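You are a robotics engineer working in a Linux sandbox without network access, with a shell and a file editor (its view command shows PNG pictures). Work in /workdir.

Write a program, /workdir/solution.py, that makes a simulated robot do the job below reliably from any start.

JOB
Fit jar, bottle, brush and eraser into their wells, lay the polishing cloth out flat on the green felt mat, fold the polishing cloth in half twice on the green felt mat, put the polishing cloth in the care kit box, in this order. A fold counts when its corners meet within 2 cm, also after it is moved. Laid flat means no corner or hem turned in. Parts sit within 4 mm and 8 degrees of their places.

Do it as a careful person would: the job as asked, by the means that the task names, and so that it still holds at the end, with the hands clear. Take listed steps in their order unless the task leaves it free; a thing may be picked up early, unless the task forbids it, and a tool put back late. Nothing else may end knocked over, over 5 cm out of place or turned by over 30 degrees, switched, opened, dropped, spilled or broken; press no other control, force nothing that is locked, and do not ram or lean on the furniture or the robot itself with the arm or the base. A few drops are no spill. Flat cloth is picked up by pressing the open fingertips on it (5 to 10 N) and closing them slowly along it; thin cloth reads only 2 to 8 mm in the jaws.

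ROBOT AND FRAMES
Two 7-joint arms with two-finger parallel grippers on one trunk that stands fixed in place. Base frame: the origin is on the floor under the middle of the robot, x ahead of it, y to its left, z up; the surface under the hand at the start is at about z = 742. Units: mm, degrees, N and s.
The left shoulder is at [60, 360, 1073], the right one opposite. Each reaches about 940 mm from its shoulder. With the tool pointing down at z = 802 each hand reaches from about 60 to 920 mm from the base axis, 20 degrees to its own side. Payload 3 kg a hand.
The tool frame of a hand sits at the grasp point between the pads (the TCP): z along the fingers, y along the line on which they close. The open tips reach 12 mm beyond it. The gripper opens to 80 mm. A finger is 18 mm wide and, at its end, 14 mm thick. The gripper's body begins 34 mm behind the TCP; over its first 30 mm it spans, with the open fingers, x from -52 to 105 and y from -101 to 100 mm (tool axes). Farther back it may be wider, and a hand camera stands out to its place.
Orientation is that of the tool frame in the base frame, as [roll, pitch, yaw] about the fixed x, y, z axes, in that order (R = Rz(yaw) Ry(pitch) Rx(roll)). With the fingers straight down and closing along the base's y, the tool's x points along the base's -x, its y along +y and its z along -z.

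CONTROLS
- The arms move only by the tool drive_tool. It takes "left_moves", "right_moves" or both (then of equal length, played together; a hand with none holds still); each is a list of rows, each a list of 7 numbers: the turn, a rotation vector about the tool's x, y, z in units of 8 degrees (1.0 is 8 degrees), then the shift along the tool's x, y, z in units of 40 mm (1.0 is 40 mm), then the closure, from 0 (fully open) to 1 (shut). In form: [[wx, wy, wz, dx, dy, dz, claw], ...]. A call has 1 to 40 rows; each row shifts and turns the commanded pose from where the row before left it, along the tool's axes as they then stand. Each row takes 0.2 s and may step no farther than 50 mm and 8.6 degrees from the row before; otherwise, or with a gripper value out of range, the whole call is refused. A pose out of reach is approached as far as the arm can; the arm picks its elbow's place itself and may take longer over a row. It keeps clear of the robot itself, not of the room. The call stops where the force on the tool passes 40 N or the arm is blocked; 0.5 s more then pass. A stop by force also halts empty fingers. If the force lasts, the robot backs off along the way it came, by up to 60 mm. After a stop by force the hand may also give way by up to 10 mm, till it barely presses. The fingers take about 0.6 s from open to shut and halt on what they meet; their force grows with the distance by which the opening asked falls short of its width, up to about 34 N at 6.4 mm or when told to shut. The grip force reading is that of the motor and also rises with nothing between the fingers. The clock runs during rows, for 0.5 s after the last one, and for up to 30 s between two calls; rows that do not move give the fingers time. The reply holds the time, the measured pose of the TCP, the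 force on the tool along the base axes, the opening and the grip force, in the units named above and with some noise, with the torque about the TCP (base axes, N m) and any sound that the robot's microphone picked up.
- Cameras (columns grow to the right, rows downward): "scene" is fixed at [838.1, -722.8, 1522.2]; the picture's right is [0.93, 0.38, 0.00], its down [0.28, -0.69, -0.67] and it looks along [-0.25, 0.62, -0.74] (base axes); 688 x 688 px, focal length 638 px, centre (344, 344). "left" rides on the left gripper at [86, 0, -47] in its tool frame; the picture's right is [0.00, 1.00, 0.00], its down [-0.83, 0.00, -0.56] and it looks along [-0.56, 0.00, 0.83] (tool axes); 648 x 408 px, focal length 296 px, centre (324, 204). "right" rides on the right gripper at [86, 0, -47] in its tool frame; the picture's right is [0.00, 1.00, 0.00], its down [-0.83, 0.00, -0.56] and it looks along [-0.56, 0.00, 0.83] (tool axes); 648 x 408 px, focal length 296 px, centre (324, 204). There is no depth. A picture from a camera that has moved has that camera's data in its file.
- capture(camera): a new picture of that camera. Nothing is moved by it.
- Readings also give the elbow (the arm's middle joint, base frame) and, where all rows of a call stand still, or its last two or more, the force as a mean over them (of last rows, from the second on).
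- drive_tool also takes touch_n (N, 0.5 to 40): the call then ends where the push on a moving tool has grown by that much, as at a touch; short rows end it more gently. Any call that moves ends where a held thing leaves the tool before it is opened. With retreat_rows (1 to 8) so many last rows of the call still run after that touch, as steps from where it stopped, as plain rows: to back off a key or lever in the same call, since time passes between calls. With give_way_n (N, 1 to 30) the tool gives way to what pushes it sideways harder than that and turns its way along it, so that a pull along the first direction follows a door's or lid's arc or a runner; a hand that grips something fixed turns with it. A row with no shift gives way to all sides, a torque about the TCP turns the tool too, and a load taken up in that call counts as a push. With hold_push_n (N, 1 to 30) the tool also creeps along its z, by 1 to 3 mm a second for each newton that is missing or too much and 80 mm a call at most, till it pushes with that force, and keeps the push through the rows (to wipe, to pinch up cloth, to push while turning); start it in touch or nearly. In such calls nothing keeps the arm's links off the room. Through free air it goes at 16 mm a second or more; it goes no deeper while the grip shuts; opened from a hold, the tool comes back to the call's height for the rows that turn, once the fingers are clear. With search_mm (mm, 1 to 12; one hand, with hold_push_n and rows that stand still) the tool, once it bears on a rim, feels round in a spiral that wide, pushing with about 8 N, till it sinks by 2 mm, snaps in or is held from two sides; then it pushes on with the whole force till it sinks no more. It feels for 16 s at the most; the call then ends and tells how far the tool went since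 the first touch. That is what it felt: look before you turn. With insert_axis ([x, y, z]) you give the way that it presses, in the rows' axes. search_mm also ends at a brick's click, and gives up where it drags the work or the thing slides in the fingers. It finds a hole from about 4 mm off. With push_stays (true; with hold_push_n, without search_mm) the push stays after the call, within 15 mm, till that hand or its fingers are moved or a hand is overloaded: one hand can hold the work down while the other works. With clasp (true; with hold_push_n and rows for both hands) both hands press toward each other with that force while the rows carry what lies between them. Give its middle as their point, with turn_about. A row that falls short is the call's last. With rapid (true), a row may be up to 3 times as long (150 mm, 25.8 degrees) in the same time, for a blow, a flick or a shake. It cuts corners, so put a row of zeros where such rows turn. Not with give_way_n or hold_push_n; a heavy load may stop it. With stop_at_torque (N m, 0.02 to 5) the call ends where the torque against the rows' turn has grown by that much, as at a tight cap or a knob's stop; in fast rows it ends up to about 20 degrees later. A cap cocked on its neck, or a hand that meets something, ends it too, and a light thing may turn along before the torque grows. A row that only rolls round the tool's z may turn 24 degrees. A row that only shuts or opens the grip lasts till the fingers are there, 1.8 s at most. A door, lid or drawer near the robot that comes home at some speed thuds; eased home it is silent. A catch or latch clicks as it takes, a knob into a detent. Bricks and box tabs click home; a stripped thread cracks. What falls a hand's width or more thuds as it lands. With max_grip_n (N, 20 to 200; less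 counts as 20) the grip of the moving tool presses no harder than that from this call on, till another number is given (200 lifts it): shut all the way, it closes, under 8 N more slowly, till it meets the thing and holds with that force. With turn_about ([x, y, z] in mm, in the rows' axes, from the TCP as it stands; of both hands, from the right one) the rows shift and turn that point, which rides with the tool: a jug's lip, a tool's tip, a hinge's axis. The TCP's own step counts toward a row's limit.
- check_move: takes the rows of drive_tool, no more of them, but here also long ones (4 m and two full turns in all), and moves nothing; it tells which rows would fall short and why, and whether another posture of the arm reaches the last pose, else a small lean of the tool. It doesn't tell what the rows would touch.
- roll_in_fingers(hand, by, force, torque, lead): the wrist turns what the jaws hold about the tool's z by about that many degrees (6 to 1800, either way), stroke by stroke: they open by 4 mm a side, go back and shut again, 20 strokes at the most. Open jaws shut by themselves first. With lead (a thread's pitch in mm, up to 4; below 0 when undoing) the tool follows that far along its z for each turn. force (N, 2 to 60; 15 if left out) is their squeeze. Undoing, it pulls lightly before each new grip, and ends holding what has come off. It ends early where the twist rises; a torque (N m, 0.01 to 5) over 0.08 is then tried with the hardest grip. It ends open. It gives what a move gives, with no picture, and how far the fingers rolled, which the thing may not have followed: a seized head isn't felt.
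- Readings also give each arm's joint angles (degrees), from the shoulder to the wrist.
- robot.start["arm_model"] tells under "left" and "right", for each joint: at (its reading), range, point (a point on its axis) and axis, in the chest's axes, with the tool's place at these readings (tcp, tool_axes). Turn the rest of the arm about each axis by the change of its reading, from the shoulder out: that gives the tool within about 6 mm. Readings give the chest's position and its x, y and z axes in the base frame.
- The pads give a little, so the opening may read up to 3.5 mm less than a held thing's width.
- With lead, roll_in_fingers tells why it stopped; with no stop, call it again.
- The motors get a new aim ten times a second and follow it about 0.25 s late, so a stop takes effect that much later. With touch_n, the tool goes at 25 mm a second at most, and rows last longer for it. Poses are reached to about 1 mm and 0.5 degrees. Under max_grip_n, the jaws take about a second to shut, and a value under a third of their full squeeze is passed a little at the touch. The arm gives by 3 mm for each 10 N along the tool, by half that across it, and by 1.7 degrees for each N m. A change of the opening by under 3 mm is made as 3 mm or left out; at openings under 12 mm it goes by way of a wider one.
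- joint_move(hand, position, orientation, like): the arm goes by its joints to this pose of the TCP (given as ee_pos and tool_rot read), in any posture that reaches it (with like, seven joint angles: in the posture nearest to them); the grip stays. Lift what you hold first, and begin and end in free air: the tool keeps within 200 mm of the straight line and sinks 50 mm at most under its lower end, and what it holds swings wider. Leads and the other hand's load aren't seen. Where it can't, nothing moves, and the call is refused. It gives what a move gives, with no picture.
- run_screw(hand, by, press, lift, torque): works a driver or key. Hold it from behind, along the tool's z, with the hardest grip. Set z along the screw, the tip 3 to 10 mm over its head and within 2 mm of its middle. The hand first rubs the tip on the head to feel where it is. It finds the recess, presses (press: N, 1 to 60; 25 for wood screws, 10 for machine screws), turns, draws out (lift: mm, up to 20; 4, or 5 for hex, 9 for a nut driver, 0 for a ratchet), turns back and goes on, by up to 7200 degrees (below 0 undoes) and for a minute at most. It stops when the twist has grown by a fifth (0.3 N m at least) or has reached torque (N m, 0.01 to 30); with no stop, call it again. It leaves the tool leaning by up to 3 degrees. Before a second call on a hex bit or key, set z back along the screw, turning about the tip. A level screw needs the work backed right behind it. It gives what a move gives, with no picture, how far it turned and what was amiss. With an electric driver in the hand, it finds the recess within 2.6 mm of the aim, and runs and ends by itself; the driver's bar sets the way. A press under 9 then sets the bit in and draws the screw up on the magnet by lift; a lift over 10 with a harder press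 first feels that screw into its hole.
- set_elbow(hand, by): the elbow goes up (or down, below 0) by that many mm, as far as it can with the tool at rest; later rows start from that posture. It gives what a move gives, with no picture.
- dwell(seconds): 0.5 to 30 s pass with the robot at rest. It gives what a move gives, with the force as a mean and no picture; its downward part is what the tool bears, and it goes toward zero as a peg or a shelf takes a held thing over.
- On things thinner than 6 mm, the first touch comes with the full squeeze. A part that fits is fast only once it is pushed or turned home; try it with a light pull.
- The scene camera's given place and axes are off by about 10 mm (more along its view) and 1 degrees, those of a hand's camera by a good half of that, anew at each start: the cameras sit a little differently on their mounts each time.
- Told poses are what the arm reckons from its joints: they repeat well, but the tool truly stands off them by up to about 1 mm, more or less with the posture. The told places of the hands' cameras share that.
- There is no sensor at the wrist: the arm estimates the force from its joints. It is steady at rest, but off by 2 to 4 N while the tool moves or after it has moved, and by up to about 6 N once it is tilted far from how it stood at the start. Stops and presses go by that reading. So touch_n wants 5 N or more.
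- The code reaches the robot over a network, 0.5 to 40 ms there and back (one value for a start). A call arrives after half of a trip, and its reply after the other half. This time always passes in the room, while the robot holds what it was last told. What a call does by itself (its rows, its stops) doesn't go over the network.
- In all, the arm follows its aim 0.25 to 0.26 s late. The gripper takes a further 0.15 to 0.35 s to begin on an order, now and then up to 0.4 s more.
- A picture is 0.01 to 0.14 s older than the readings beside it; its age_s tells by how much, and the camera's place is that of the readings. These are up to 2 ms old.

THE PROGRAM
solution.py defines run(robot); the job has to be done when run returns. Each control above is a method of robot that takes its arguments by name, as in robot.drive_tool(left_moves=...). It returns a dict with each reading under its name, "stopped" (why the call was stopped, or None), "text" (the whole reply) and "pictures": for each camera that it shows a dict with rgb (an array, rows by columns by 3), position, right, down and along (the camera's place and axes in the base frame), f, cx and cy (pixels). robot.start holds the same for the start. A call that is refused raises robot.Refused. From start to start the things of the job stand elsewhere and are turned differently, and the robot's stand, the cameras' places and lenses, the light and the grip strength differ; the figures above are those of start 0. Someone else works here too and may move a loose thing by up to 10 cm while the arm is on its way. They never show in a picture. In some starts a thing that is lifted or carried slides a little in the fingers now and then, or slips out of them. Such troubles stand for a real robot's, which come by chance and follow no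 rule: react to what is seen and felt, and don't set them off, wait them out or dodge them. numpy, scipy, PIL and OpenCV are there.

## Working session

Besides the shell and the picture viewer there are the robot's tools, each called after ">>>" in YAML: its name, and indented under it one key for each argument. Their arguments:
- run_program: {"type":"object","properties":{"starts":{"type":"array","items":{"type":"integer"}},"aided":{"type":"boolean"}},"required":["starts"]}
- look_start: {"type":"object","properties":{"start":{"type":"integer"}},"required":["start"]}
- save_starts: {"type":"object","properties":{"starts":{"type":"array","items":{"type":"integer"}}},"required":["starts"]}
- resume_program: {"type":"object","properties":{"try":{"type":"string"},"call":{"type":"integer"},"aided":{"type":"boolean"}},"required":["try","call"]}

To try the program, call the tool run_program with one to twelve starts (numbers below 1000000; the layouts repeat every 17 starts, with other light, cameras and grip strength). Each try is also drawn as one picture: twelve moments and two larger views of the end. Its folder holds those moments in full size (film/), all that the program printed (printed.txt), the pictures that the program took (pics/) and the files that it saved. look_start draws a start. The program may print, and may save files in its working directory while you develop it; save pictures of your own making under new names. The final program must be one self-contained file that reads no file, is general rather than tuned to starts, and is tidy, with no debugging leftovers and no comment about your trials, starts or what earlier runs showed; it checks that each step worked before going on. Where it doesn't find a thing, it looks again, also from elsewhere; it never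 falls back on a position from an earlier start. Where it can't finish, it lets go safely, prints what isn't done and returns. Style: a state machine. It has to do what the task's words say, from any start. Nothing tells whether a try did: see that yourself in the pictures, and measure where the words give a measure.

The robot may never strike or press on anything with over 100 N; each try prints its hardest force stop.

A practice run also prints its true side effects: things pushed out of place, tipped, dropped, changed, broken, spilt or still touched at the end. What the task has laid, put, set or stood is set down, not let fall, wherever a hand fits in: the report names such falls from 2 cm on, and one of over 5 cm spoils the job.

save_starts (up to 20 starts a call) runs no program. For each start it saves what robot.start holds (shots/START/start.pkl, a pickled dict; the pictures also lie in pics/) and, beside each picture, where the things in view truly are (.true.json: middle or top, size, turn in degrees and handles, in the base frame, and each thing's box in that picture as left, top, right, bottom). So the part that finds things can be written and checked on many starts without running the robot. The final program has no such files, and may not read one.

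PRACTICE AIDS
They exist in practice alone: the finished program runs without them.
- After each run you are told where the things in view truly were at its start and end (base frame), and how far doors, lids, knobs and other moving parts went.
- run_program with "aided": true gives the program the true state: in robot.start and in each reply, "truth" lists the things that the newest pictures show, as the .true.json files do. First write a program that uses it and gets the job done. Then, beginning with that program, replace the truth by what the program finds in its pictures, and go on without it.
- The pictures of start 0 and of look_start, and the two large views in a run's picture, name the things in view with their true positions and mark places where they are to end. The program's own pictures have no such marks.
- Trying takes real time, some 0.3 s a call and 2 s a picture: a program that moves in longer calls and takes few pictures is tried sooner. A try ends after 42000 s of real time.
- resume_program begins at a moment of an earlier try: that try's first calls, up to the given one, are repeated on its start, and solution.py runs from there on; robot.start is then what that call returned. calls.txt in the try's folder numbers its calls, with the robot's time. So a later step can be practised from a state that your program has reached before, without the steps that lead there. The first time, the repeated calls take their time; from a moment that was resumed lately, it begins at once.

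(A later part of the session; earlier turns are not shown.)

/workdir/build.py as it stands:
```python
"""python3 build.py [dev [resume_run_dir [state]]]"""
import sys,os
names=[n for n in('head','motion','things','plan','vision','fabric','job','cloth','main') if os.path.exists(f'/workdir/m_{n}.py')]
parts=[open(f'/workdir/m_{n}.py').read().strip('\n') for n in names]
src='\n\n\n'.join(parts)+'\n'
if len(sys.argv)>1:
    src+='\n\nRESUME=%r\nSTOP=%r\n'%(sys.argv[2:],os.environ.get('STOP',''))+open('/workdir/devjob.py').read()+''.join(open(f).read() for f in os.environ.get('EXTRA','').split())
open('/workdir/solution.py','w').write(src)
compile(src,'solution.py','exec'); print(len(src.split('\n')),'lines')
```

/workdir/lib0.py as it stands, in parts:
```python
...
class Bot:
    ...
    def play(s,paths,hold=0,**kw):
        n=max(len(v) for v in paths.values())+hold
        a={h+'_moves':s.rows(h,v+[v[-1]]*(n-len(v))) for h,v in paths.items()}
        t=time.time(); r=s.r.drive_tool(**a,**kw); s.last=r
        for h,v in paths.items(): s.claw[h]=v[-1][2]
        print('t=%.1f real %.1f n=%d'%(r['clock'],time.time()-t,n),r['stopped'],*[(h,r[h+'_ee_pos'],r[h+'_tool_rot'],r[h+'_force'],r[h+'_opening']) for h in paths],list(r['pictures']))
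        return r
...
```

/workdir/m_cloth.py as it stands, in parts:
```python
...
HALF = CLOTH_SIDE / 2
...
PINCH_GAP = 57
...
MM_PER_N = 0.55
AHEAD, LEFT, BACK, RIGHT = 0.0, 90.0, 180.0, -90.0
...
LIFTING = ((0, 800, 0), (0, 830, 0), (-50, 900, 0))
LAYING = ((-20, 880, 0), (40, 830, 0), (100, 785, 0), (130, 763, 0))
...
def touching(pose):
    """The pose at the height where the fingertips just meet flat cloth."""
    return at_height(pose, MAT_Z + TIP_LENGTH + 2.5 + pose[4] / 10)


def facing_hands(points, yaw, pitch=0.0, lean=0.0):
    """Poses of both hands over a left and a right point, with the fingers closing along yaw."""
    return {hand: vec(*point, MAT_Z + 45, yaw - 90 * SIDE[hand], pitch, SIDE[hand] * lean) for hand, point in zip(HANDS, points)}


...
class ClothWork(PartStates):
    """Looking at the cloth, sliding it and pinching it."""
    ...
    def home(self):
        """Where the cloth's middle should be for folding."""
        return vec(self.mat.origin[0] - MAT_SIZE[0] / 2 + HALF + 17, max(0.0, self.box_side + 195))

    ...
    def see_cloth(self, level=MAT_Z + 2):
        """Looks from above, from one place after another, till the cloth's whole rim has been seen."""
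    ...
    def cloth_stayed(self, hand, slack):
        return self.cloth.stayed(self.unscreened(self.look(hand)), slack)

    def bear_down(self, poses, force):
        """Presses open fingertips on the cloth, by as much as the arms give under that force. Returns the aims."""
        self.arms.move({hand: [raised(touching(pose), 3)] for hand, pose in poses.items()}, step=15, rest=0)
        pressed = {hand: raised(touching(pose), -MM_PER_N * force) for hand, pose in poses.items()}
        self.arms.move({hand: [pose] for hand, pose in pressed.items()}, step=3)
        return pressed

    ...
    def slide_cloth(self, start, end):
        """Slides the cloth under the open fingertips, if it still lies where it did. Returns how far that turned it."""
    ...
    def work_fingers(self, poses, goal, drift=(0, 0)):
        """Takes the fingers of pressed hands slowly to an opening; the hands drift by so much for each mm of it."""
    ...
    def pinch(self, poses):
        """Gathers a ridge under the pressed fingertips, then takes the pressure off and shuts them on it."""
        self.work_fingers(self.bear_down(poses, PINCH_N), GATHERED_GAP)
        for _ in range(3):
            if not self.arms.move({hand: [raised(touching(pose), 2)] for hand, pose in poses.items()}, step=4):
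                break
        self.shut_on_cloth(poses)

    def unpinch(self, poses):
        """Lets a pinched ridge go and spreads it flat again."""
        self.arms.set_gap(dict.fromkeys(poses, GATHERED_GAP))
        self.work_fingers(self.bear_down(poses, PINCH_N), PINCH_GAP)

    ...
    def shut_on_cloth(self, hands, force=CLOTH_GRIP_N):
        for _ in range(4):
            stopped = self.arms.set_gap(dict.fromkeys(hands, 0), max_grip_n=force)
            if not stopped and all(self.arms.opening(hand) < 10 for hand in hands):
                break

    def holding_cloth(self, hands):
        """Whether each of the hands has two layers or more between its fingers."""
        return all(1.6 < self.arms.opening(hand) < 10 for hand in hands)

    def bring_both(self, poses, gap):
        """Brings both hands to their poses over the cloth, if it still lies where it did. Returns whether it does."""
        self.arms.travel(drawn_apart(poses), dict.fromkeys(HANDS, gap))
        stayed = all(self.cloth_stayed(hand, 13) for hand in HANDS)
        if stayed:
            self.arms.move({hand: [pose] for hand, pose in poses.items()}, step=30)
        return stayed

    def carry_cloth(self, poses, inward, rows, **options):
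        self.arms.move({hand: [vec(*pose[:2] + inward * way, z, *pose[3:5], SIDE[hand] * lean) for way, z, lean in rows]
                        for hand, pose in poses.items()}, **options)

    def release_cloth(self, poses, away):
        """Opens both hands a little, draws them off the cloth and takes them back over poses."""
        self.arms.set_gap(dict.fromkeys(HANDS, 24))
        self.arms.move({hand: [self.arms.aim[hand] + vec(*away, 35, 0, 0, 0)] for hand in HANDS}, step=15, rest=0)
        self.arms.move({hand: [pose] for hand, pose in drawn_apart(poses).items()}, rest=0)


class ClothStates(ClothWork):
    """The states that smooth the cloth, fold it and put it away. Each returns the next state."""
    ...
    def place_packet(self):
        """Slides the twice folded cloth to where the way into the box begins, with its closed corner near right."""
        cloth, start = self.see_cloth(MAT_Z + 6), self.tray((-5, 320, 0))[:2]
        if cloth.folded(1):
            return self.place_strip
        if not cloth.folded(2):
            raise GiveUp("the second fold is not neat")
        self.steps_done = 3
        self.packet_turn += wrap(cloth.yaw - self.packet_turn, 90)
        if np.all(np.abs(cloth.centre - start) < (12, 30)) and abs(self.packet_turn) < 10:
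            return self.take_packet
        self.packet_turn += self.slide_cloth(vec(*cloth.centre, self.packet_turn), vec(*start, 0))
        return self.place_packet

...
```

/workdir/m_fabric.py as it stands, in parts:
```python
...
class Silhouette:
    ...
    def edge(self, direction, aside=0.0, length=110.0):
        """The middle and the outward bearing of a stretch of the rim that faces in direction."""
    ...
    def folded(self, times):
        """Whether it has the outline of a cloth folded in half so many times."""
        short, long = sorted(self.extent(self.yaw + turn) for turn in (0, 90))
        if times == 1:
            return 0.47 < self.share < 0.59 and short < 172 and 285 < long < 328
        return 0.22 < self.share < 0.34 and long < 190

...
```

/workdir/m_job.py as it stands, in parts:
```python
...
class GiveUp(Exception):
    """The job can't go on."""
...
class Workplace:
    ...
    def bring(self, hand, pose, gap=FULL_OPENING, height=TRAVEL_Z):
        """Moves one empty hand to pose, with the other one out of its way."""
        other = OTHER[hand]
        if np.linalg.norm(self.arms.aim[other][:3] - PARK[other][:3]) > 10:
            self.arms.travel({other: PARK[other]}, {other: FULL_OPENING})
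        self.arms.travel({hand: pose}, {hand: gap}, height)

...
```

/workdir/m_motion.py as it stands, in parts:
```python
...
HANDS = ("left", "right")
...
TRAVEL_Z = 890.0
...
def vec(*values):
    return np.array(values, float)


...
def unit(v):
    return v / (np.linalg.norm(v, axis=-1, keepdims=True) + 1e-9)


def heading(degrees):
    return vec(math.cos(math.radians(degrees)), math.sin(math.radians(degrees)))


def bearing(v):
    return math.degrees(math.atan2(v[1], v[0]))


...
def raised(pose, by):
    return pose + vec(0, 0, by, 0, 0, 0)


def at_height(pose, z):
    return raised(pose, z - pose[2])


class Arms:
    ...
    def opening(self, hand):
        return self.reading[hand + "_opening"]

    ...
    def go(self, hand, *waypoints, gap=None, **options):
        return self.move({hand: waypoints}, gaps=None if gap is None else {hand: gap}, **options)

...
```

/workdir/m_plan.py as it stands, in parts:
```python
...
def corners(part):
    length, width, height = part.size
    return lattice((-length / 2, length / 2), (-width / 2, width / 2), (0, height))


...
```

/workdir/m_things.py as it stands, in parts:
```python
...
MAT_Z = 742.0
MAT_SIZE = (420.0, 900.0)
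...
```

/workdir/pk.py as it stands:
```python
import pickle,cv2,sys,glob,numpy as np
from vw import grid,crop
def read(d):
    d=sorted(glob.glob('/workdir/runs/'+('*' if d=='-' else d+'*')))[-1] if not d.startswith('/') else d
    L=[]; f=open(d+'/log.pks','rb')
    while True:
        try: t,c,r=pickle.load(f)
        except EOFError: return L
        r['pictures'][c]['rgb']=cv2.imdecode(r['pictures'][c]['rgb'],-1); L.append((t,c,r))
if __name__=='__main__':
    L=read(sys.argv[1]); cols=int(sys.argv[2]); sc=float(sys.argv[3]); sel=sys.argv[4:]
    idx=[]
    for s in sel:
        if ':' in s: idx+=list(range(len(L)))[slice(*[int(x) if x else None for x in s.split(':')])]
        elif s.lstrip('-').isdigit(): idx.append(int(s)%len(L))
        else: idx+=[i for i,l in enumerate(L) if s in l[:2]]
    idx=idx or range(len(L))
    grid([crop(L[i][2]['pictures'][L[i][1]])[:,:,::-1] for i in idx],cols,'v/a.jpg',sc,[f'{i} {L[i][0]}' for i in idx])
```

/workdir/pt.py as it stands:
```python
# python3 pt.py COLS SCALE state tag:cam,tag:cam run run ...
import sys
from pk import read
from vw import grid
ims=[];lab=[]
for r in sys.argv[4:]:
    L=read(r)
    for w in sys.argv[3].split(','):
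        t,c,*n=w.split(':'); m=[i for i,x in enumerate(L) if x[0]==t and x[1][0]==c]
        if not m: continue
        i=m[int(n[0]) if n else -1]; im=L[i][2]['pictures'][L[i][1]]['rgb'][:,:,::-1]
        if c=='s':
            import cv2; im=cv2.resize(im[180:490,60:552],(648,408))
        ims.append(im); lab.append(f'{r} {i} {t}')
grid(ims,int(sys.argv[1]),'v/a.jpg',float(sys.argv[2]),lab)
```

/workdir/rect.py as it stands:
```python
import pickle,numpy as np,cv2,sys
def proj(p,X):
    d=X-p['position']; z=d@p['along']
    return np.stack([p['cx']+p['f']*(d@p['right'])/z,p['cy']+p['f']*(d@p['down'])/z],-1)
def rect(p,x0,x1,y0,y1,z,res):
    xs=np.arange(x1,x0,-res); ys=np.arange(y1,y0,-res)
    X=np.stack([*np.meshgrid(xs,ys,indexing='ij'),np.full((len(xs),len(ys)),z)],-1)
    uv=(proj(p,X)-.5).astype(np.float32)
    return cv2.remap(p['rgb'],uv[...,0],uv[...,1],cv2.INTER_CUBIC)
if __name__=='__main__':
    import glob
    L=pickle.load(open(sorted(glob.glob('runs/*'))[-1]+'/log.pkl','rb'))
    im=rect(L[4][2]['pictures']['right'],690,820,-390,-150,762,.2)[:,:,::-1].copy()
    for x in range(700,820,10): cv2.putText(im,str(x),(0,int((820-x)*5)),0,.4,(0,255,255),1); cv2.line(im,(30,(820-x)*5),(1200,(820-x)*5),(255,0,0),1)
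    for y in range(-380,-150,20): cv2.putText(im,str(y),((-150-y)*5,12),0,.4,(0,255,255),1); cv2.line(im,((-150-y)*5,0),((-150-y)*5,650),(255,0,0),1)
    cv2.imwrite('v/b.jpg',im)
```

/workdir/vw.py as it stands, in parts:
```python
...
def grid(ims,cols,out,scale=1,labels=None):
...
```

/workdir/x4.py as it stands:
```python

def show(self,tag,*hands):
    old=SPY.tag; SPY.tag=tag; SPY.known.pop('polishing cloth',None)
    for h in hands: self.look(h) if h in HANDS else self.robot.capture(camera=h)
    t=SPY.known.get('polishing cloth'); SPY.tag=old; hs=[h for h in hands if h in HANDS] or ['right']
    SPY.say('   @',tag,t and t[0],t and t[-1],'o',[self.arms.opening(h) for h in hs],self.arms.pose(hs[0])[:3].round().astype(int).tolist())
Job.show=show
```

View /workdir/v/a.jpg

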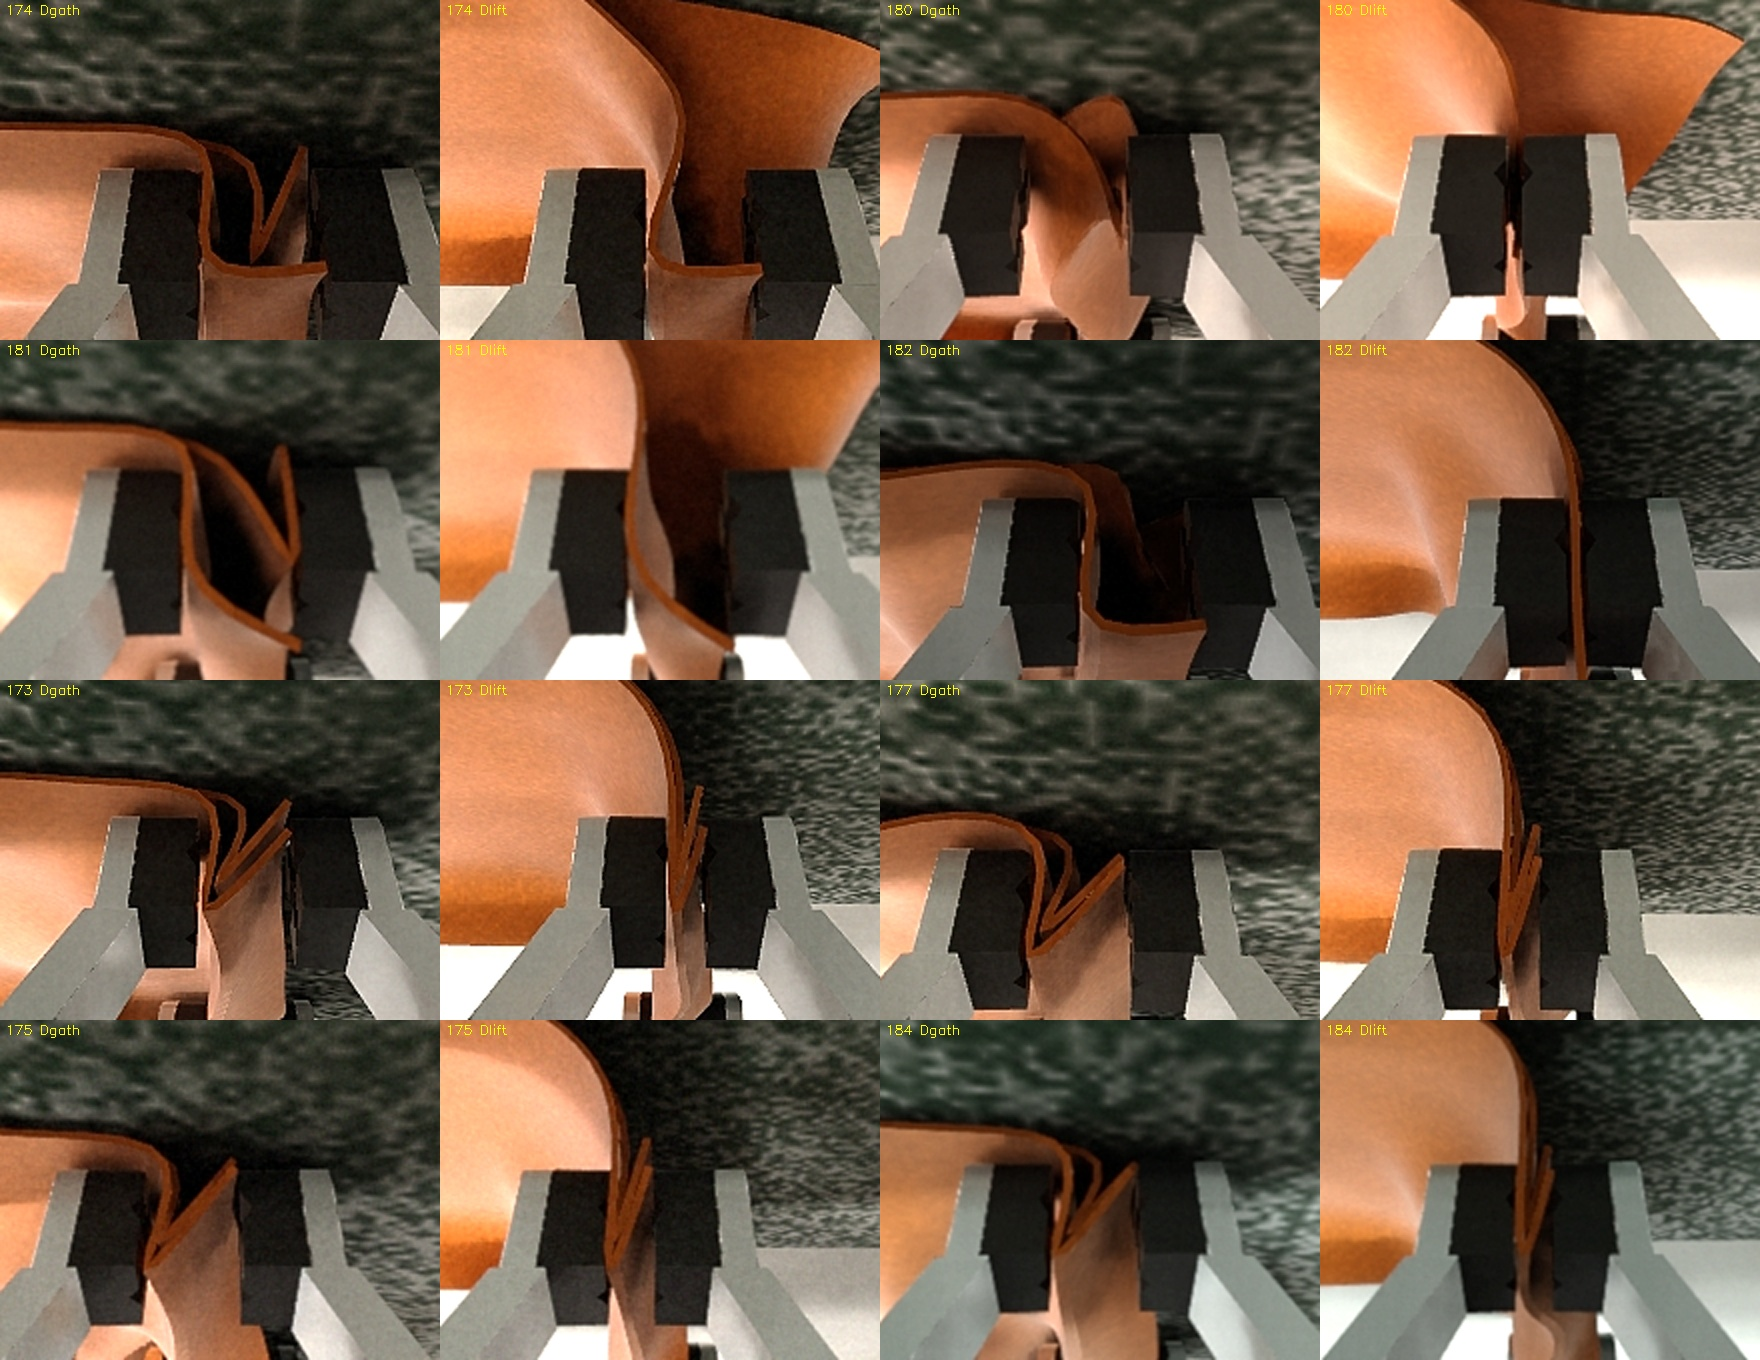

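```bash
cd /workdir && python3 pt.py 4 0.7 over:r 094_start173 094_start177 094_start179 094_start176 094_start183 094_start184 094_start182 094_start175 093_start168 093_start170 093_start164 093_start169; grep -B2 -A1 "would meet" runs/094_start175/trace.txt | sed 's/real [0-9]* //; s/F\[[^]]*\]//g' | cut -c1-200
```

```text
     truth care kit box [617, -270, 746]
     truth care kit box [656, -270, 755]
#238 t=308.7 n=6   | l [643.7, -13.9, 801.5] [-176.6, 11.2, -0.3]  o56.1 g0 | r [530.1, -18.6, 786.2] [176.6, 20.0, 179.5]  o55.9 g0 left hand out of reach, approached as far as the arm can: row 5 (ro
#239 t=309.9 n=3   | l [644.5, -14.4, 786.1] [-176.6, 11.2, -0.3]  o56.1 g0 | r [528.8, -19.2, 770.1] [176.6, 20.0, 179.4]  o55.9 g0 left hand out of reach, approached as far as the arm can: row 2 (ro
#240 t=313.4 n=13   | l [644.3, -13.5, 758.0] [-177.0, 11.0, -1.0]  o55.4 g0 | r [528.5, -17.6, 758.6] [177.0, 20.0, 179.9]  o56.1 g1
```

View /workdir/v/a.jpg

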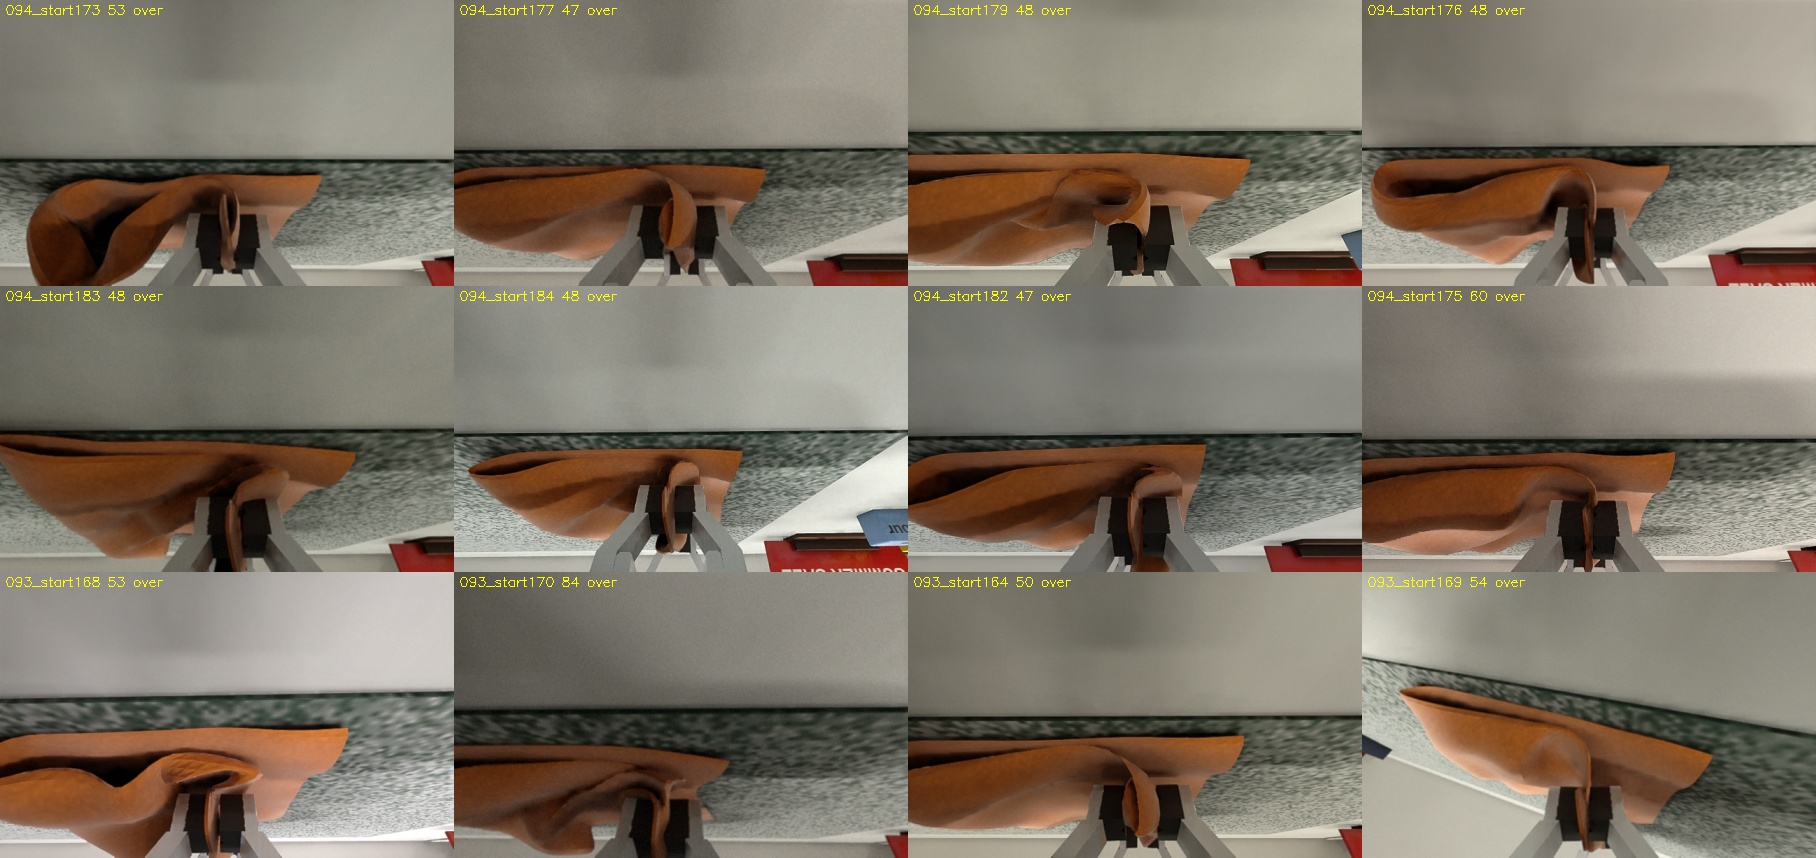

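```bash
cd /workdir && grep "cloth share\|^== [sfc][mre][oen]" runs/094_start178/trace.txt | sed 's/ (after.*//; s/\[\[.*TRUE/TRUE/' | cut -c1-90 | head -14; python3 - <<'E'
from pk import read
from vw import grid
L=read('094_start178'); I=[i for i,x in enumerate(L) if x[0]=='study_cloth'][:8]
ims=[L[i][2]['pictures'][L[i][1]]['rgb'][:,:,::-1] for i in I]; lab=['178 %d'%i for i in I]
for n in(173,180):
  L=read('094_start%d'%n)
  for t in('place_packet','check_packet'):
    x=[x for x in L if x[0]==t][-1]; ims.append(x[2]['pictures'][x[1]]['rgb'][:,:,::-1]); lab.append('%d %s'%(n,t))
grid(ims,4,'v/a.jpg',0.7,lab)
E
```

```text
   > cloth share 0.400 yaw 13.6 [784. 339.] TRUE ([133, 287, 114, 282, 256, 356], (0.39, 7
== smooth_cloth 
   > cloth share 0.639 yaw -13.4 [753.   6.] TRUE ([85, 262, 182, 295, 302, 308], (0.63, 7
== smooth_cloth 
   > cloth share 0.993 yaw 0.0 [734. 263.] TRUE ([279, 277, 306, 293, 414, 402], (0.97, 76
== free_corner 
   > cloth share 1.001 yaw 0.0 [733. 263.] TRUE ([279, 279, 306, 293, 414, 403], (0.98, 75
== free_corner 
   > cloth share 0.852 yaw 1.6 [709. 240.] TRUE ([257, 205, 307, 299, 403, 340], (0.85, 77
== smooth_cloth 
   > cloth share 0.969 yaw -11.2 [722. 137.] TRUE ([248, 285, 309, 297, 424, 377], (0.96, 
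== smooth_cloth 
   > cloth share 1.017 yaw -4.6 [732. 261.] TRUE ([277, 282, 307, 302, 424, 401], (0.99, 7
== free_corner 
```

View /workdir/v/a.jpg

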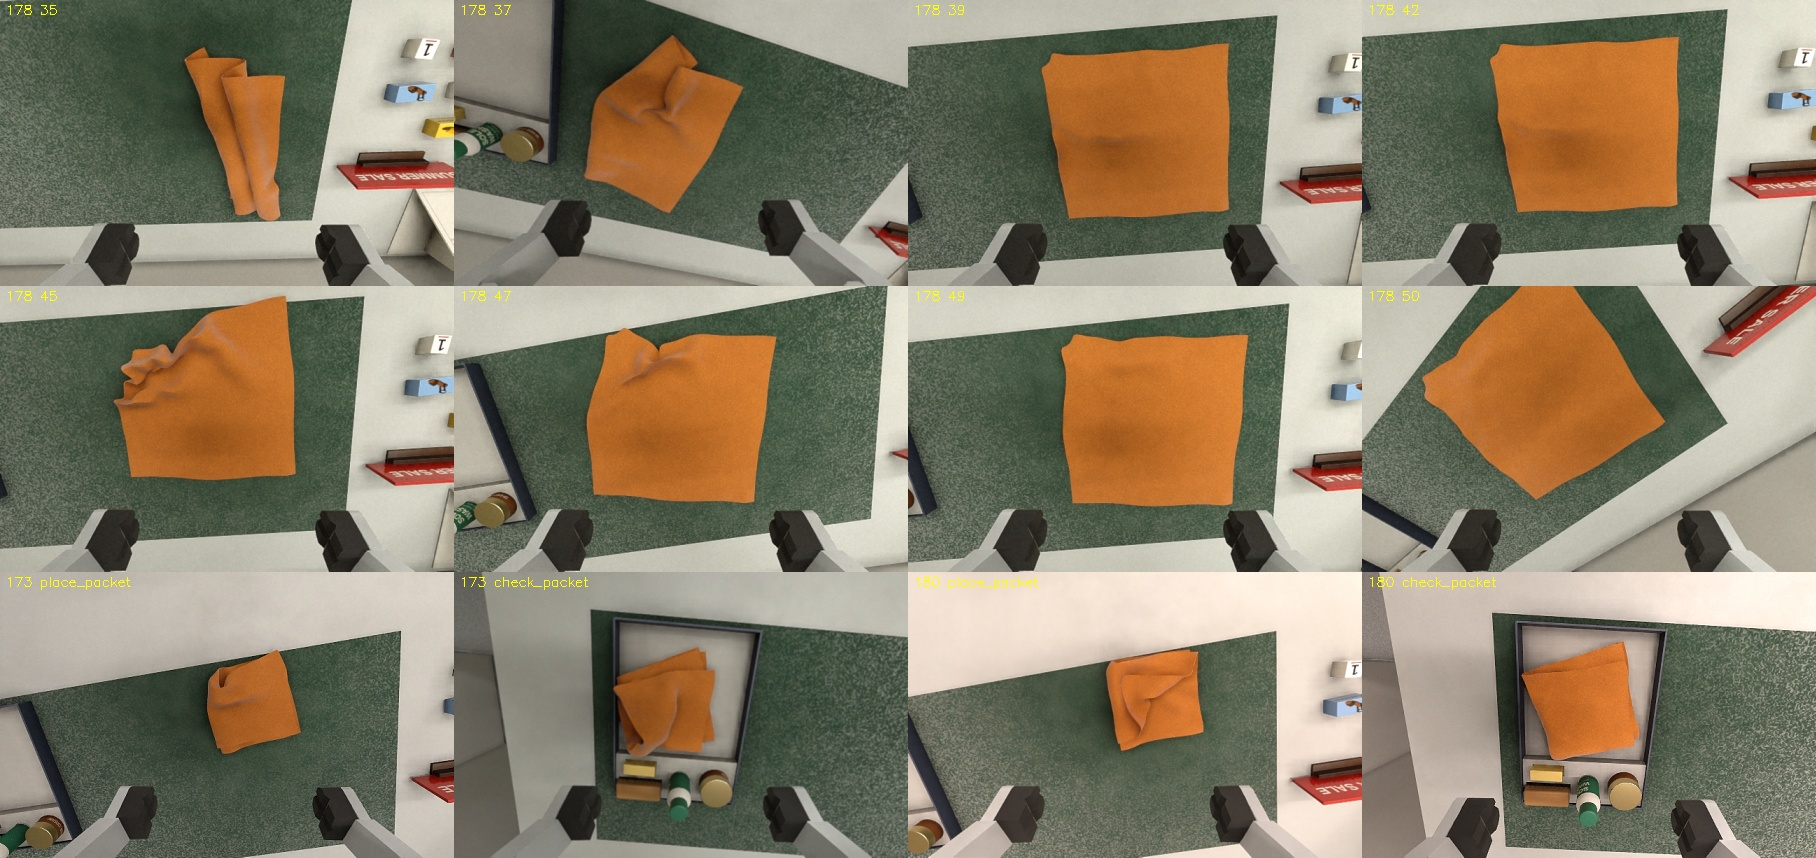

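```bash
cd /workdir && grep -l "free_corner" runs/0[789]*/printed.txt | tr '\n' ' '; ls -d runs/0[789]* | wc -l; cat > x8.py <<'E'

import os
START=int((os.getcwd().split('start')[-1].split('/')[0] or 0) if 'start' in os.getcwd() else 0)
ClothWork.home=property(lambda self: vec(self.mat.origin[0]-MAT_SIZE[0]/2+HALF+17,100))
PSI=(5,9)[START%2]; INSET=(40,65,90)[START//2%3]
def fold_once(self):
    near_left, near_right, far_right, far_left = self.cloth.corners(self.cloth.yaw)
    left, right = (near_left + far_left) / 2, (near_right + far_right) / 2
    across = unit(right - left)
    poses, inward = facing_hands((left + 35 * across, right - 35 * across), bearing(across) + 90+PSI), heading(bearing(across) - 90)
    if not self.bring_both(poses, PINCH_GAP):
        return self.study_cloth
    self.pinch(poses)
    if not self.holding_cloth(HANDS):
        self.unpinch(poses)
        return self.study_cloth
    poses={h:p-vec(0,0,0,PSI,0,0) for h,p in poses.items()}
    self.carry_cloth(poses, inward, LIFTING, step=22, rest=2)
    self.carry_cloth(poses, inward, LAYING, step=15, rest=0)
    self.release_cloth(poses, 0 * inward)
    self.cloth.centre = self.cloth.centre + 70 * inward
    return self.place_strip
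ClothStates.fold_once=fold_once
def place_strip(self):
    cloth=self.see_cloth()
    if not cloth.folded(1): return self.study_cloth
    self.steps_done=2
    goal=vec(self.home[0]-76,115)
    if np.all(np.abs(cloth.centre-goal)<(14,30)) and abs(cloth.yaw)<8: return self.fold_twice
    self.slide_cloth(vec(*cloth.centre,cloth.yaw),vec(*goal,0))
    return self.place_strip
ClothStates.place_strip=place_strip
def sweep(self,poses,inward,first,last,rise=0):
    gaps=np.linspace(first,last,1+round(abs(last-first)/7))[1:]
    self.arms.play({h:[p+vec(*inward*(g-first)/2,rise*(g-first)/2,0,0,0) for g in gaps] for h,p in poses.items()},dict.fromkeys(poses,gaps))
def fold_twice(self):
    arms=self.arms; cloth=self.cloth; h='left'; top=838; tilt=15
    print('VARIANT',START,'psi',PSI,'inset',INSET)
    yaw=cloth.yaw; inward=heading(yaw+LEFT); out=heading(yaw)
    side=cloth.edge(yaw,-100,60)[0]; gap=57
    end=cloth.edge(yaw+RIGHT,75-INSET,50)[0]
    pose=vec(*side-INSET*out+inward*((end-side)@inward+48-gap/2),MAT_Z+45,yaw-180,0,-3.5)
    self.bring(h,at_height(pose,TRAVEL_Z),gap)
    if not self.cloth_stayed(h,13): return self.place_strip
    arms.go(h,pose,step=30,rest=0)
    self.work_fingers(self.bear_down({h:pose},13),16,inward/2); self.show('Dgath',h)
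    shut=touching(pose)+vec(*inward*(gap-12)/2,0,0,0,0)
    arms.go(h,shut,step=4)
    self.shut_on_cloth([h])
    if arms.opening(h)>10: self.shut_on_cloth([h],200)
    self.carry_cloth({h:shut},inward,[(10,792,0)],step=18); self.show('Dlift',h)
    other=cloth.edge(yaw+LEFT)[0]; sin=math.sin(math.radians(tilt)); z=770
    way=(other-shut[:2])@inward-43+12*sin
    self.carry_cloth({h:shut},inward,[(45,top-20,0),(95,top,tilt/3),(way-65,top-18,tilt*2/3)],step=18); self.show('high',h)
    self.carry_cloth({h:shut},inward,[(way-15,z+14,tilt),(way,z,tilt)],step=18)
    self.show('over',h)
    sweep(self,{h:arms.aim[h].copy()},inward,8,50,0.7*sin)
    arms.go(h,raised(arms.aim[h],40),step=15,rest=0)
    self.show('risen',h)
    arms.go(h,vec(*cloth.centre+inward*75+out*70,840,yaw-180,0,0),gap=6); self.show('side',h)
    pat=vec(*shut[:2]+out*(INSET-60)+inward*((other-shut[:2])@inward-68),MAT_Z+60,*shut[3:5],0)
    arms.go(h,pat,step=25,gap=6)
    low=raised(touching(pat),3.5-MM_PER_N*4)
    arms.go(h,raised(low,10),step=15,rest=0)
    arms.go(h,low,step=4)
    sweep(self,{h:low},inward,6,70)
    arms.go(h,raised(arms.aim[h],45),step=15,rest=0)
    self.show('after',h)
    self.cloth.centre=cloth.centre+85*inward
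    return self.place_packet
ClothStates.fold_twice=fold_twice
def place_packet(self):
    cloth=self.see_cloth(MAT_Z+6)
    if not cloth.folded(2): raise GiveUp('the second fold is not neat')
    self.steps_done=3
    return self.take_packet
ClothStates.place_packet=place_packet
E
EXTRA="x4.py x8.py" python3 build.py dev && python3 dry.py 088_start144 fold_twice::-90,640,115 | grep -v "^    (" | cut -c1-70 | tail -20
```

```text
runs/081_start127/printed.txt runs/094_start178/printed.txt 137
1904 lines
3 1 l [431, 420, 1000, 0, 0, 0] o80 reach 228 body 292
4 24 l [646, -16, 890, 178, 0, -3] o57 reach -213 body 141
5 4 l [646, -16, 787, -182, 0, -3] o57 reach 86 body 47
6 2 l [646, -16, 760, -182, 0, -3] o57 reach 82 body 42
7 5 l [646, -16, 749, -182, 0, -3] o57 reach 81 body 35
8 8 l [647, 4, 749, -182, 0, -3] o16 reach 82 body 35
9 3 l [647, 6, 756, -182, 0, -3] o16 reach 89 body 39
10 1 l [647, 6, 756, -182, 0, -3] o4 reach 89 body 42
11 4 l [647, 16, 792, -182, 0, 0] o4 reach 86 body 56
12 11 l [653, 164, 820, -182, 0, 10] o4 reach 56 body 90
13 7 l [656, 229, 770, -182, 0, 15] o4 reach 40 body 35
14 6 l [657, 250, 774, -182, 0, 15] o50 reach 36 body 35
15 3 l [657, 250, 814, -182, 0, 15] o50 reach 36 body 52
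16 3 l [713, 187, 840, -182, 0, 0] o6 reach 46 body 105
17 4 l [660, 200, 802, -182, 0, 0] o6 reach 55 body 94
18 3 l [660, 200, 768, -182, 0, 0] o6 reach 55 body 60
19 4 l [660, 200, 758, -182, 0, 0] o6 reach 55 body 50
20 9 l [661, 232, 758, -182, 0, 0] o70 reach 49 body 50
21 3 l [661, 232, 803, -182, 0, 0] o70 reach 49 body 65
-> <bound method place_packet of <solution.Job object at 0x7f0652fa38c
```

```bash
cd /workdir && ls && wc -l m_*.py x8.py x4.py && cat x8.py
```

```text
__pycache__
at.py
build.py
dev.py
dev_drop.py
devjob.py
dry.py
ed.py
f1.py
fs.py
geo.py
lib0.py
lp.py
m_cloth.py
m_fabric.py
m_head.py
m_job.py
m_main.py
m_motion.py
m_plan.py
m_things.py
m_vision.py
mont.py
mp.py
ms.py
mz.py
old_cloth1.txt
old_cloth2.txt
old_cloth3.txt
old_cloth4.txt
old_cloth5.txt
old_cloth6.txt
pics
pk.py
pt.py
rect.py
runs
s1.py
s2.py
shots
sm.py
sn.py
so.py
solution.py
sp.py
sq.py
start0
sv.py
t1.py
t10.py
t11.py
t12.py
t13.py
t14.py
t15.py
t16.py
t17.py
t2.py
t3.py
t4.py
t5.py
t6.py
t7.py
t8.py
t9.py
t_plan.py
tf.py
tl.py
tp.py
tv.py
tv2.py
tv3.py
tv4.py
tx.py
v
v2.sh
vw.py
wb.py
x1.py
x2.py
x3.py
x4.py
x5.py
x6.py
x7.py
x8.py
x9.py
zm.py
zs.py
  366 m_cloth.py
   97 m_fabric.py
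   14 m_head.py
  357 m_job.py
   33 m_main.py
  181 m_motion.py
  181 m_plan.py
   86 m_things.py
  415 m_vision.py
   77 x8.py
    7 x4.py
 1814 total

import os
START=int((os.getcwd().split('start')[-1].split('/')[0] or 0) if 'start' in os.getcwd() else 0)
ClothWork.home=property(lambda self: vec(self.mat.origin[0]-MAT_SIZE[0]/2+HALF+17,100))
PSI=(5,9)[START%2]; INSET=(40,65,90)[START//2%3]
def fold_once(self):
    near_left, near_right, far_right, far_left = self.cloth.corners(self.cloth.yaw)
    left, right = (near_left + far_left) / 2, (near_right + far_right) / 2
    across = unit(right - left)
    poses, inward = facing_hands((left + 35 * across, right - 35 * across), bearing(across) + 90+PSI), heading(bearing(across) - 90)
    if not self.bring_both(poses, PINCH_GAP):
        return self.study_cloth
    self.pinch(poses)
    if not self.holding_cloth(HANDS):
        self.unpinch(poses)
        return self.study_cloth
    poses={h:p-vec(0,0,0,PSI,0,0) for h,p in poses.items()}
    self.carry_cloth(poses, inward, LIFTING, step=22, rest=2)
    self.carry_cloth(poses, inward, LAYING, step=15, rest=0)
    self.release_cloth(poses, 0 * inward)
    self.cloth.centre = self.cloth.centre + 70 * inward
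    return self.place_strip
ClothStates.fold_once=fold_once
def place_strip(self):
    cloth=self.see_cloth()
    if not cloth.folded(1): return self.study_cloth
    self.steps_done=2
    goal=vec(self.home[0]-76,115)
    if np.all(np.abs(cloth.centre-goal)<(14,30)) and abs(cloth.yaw)<8: return self.fold_twice
    self.slide_cloth(vec(*cloth.centre,cloth.yaw),vec(*goal,0))
    return self.place_strip
ClothStates.place_strip=place_strip
def sweep(self,poses,inward,first,last,rise=0):
    gaps=np.linspace(first,last,1+round(abs(last-first)/7))[1:]
    self.arms.play({h:[p+vec(*inward*(g-first)/2,rise*(g-first)/2,0,0,0) for g in gaps] for h,p in poses.items()},dict.fromkeys(poses,gaps))
def fold_twice(self):
    arms=self.arms; cloth=self.cloth; h='left'; top=838; tilt=15
    print('VARIANT',START,'psi',PSI,'inset',INSET)
    yaw=cloth.yaw; inward=heading(yaw+LEFT); out=heading(yaw)
    side=cloth.edge(yaw,-100,60)[0]; gap=57
    end=cloth.edge(yaw+RIGHT,75-INSET,50)[0]
    pose=vec(*side-INSET*out+inward*((end-side)@inward+48-gap/2),MAT_Z+45,yaw-180,0,-3.5)
    self.bring(h,at_height(pose,TRAVEL_Z),gap)
    if not self.cloth_stayed(h,13): return self.place_strip
    arms.go(h,pose,step=30,rest=0)
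    self.work_fingers(self.bear_down({h:pose},13),16,inward/2); self.show('Dgath',h)
    shut=touching(pose)+vec(*inward*(gap-12)/2,0,0,0,0)
    arms.go(h,shut,step=4)
    self.shut_on_cloth([h])
    if arms.opening(h)>10: self.shut_on_cloth([h],200)
    self.carry_cloth({h:shut},inward,[(10,792,0)],step=18); self.show('Dlift',h)
    other=cloth.edge(yaw+LEFT)[0]; sin=math.sin(math.radians(tilt)); z=770
    way=(other-shut[:2])@inward-43+12*sin
    self.carry_cloth({h:shut},inward,[(45,top-20,0),(95,top,tilt/3),(way-65,top-18,tilt*2/3)],step=18); self.show('high',h)
    self.carry_cloth({h:shut},inward,[(way-15,z+14,tilt),(way,z,tilt)],step=18)
    self.show('over',h)
    sweep(self,{h:arms.aim[h].copy()},inward,8,50,0.7*sin)
    arms.go(h,raised(arms.aim[h],40),step=15,rest=0)
    self.show('risen',h)
    arms.go(h,vec(*cloth.centre+inward*75+out*70,840,yaw-180,0,0),gap=6); self.show('side',h)
    pat=vec(*shut[:2]+out*(INSET-60)+inward*((other-shut[:2])@inward-68),MAT_Z+60,*shut[3:5],0)
    arms.go(h,pat,step=25,gap=6)
    low=raised(touching(pat),3.5-MM_PER_N*4)
    arms.go(h,raised(low,10),step=15,rest=0)
    arms.go(h,low,step=4)
    sweep(self,{h:low},inward,6,70)
    arms.go(h,raised(arms.aim[h],45),step=15,rest=0)
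    self.show('after',h)
    self.cloth.centre=cloth.centre+85*inward
    return self.place_packet
ClothStates.fold_twice=fold_twice
def place_packet(self):
    cloth=self.see_cloth(MAT_Z+6)
    if not cloth.folded(2): raise GiveUp('the second fold is not neat')
    self.steps_done=3
    return self.take_packet
ClothStates.place_packet=place_packet
```

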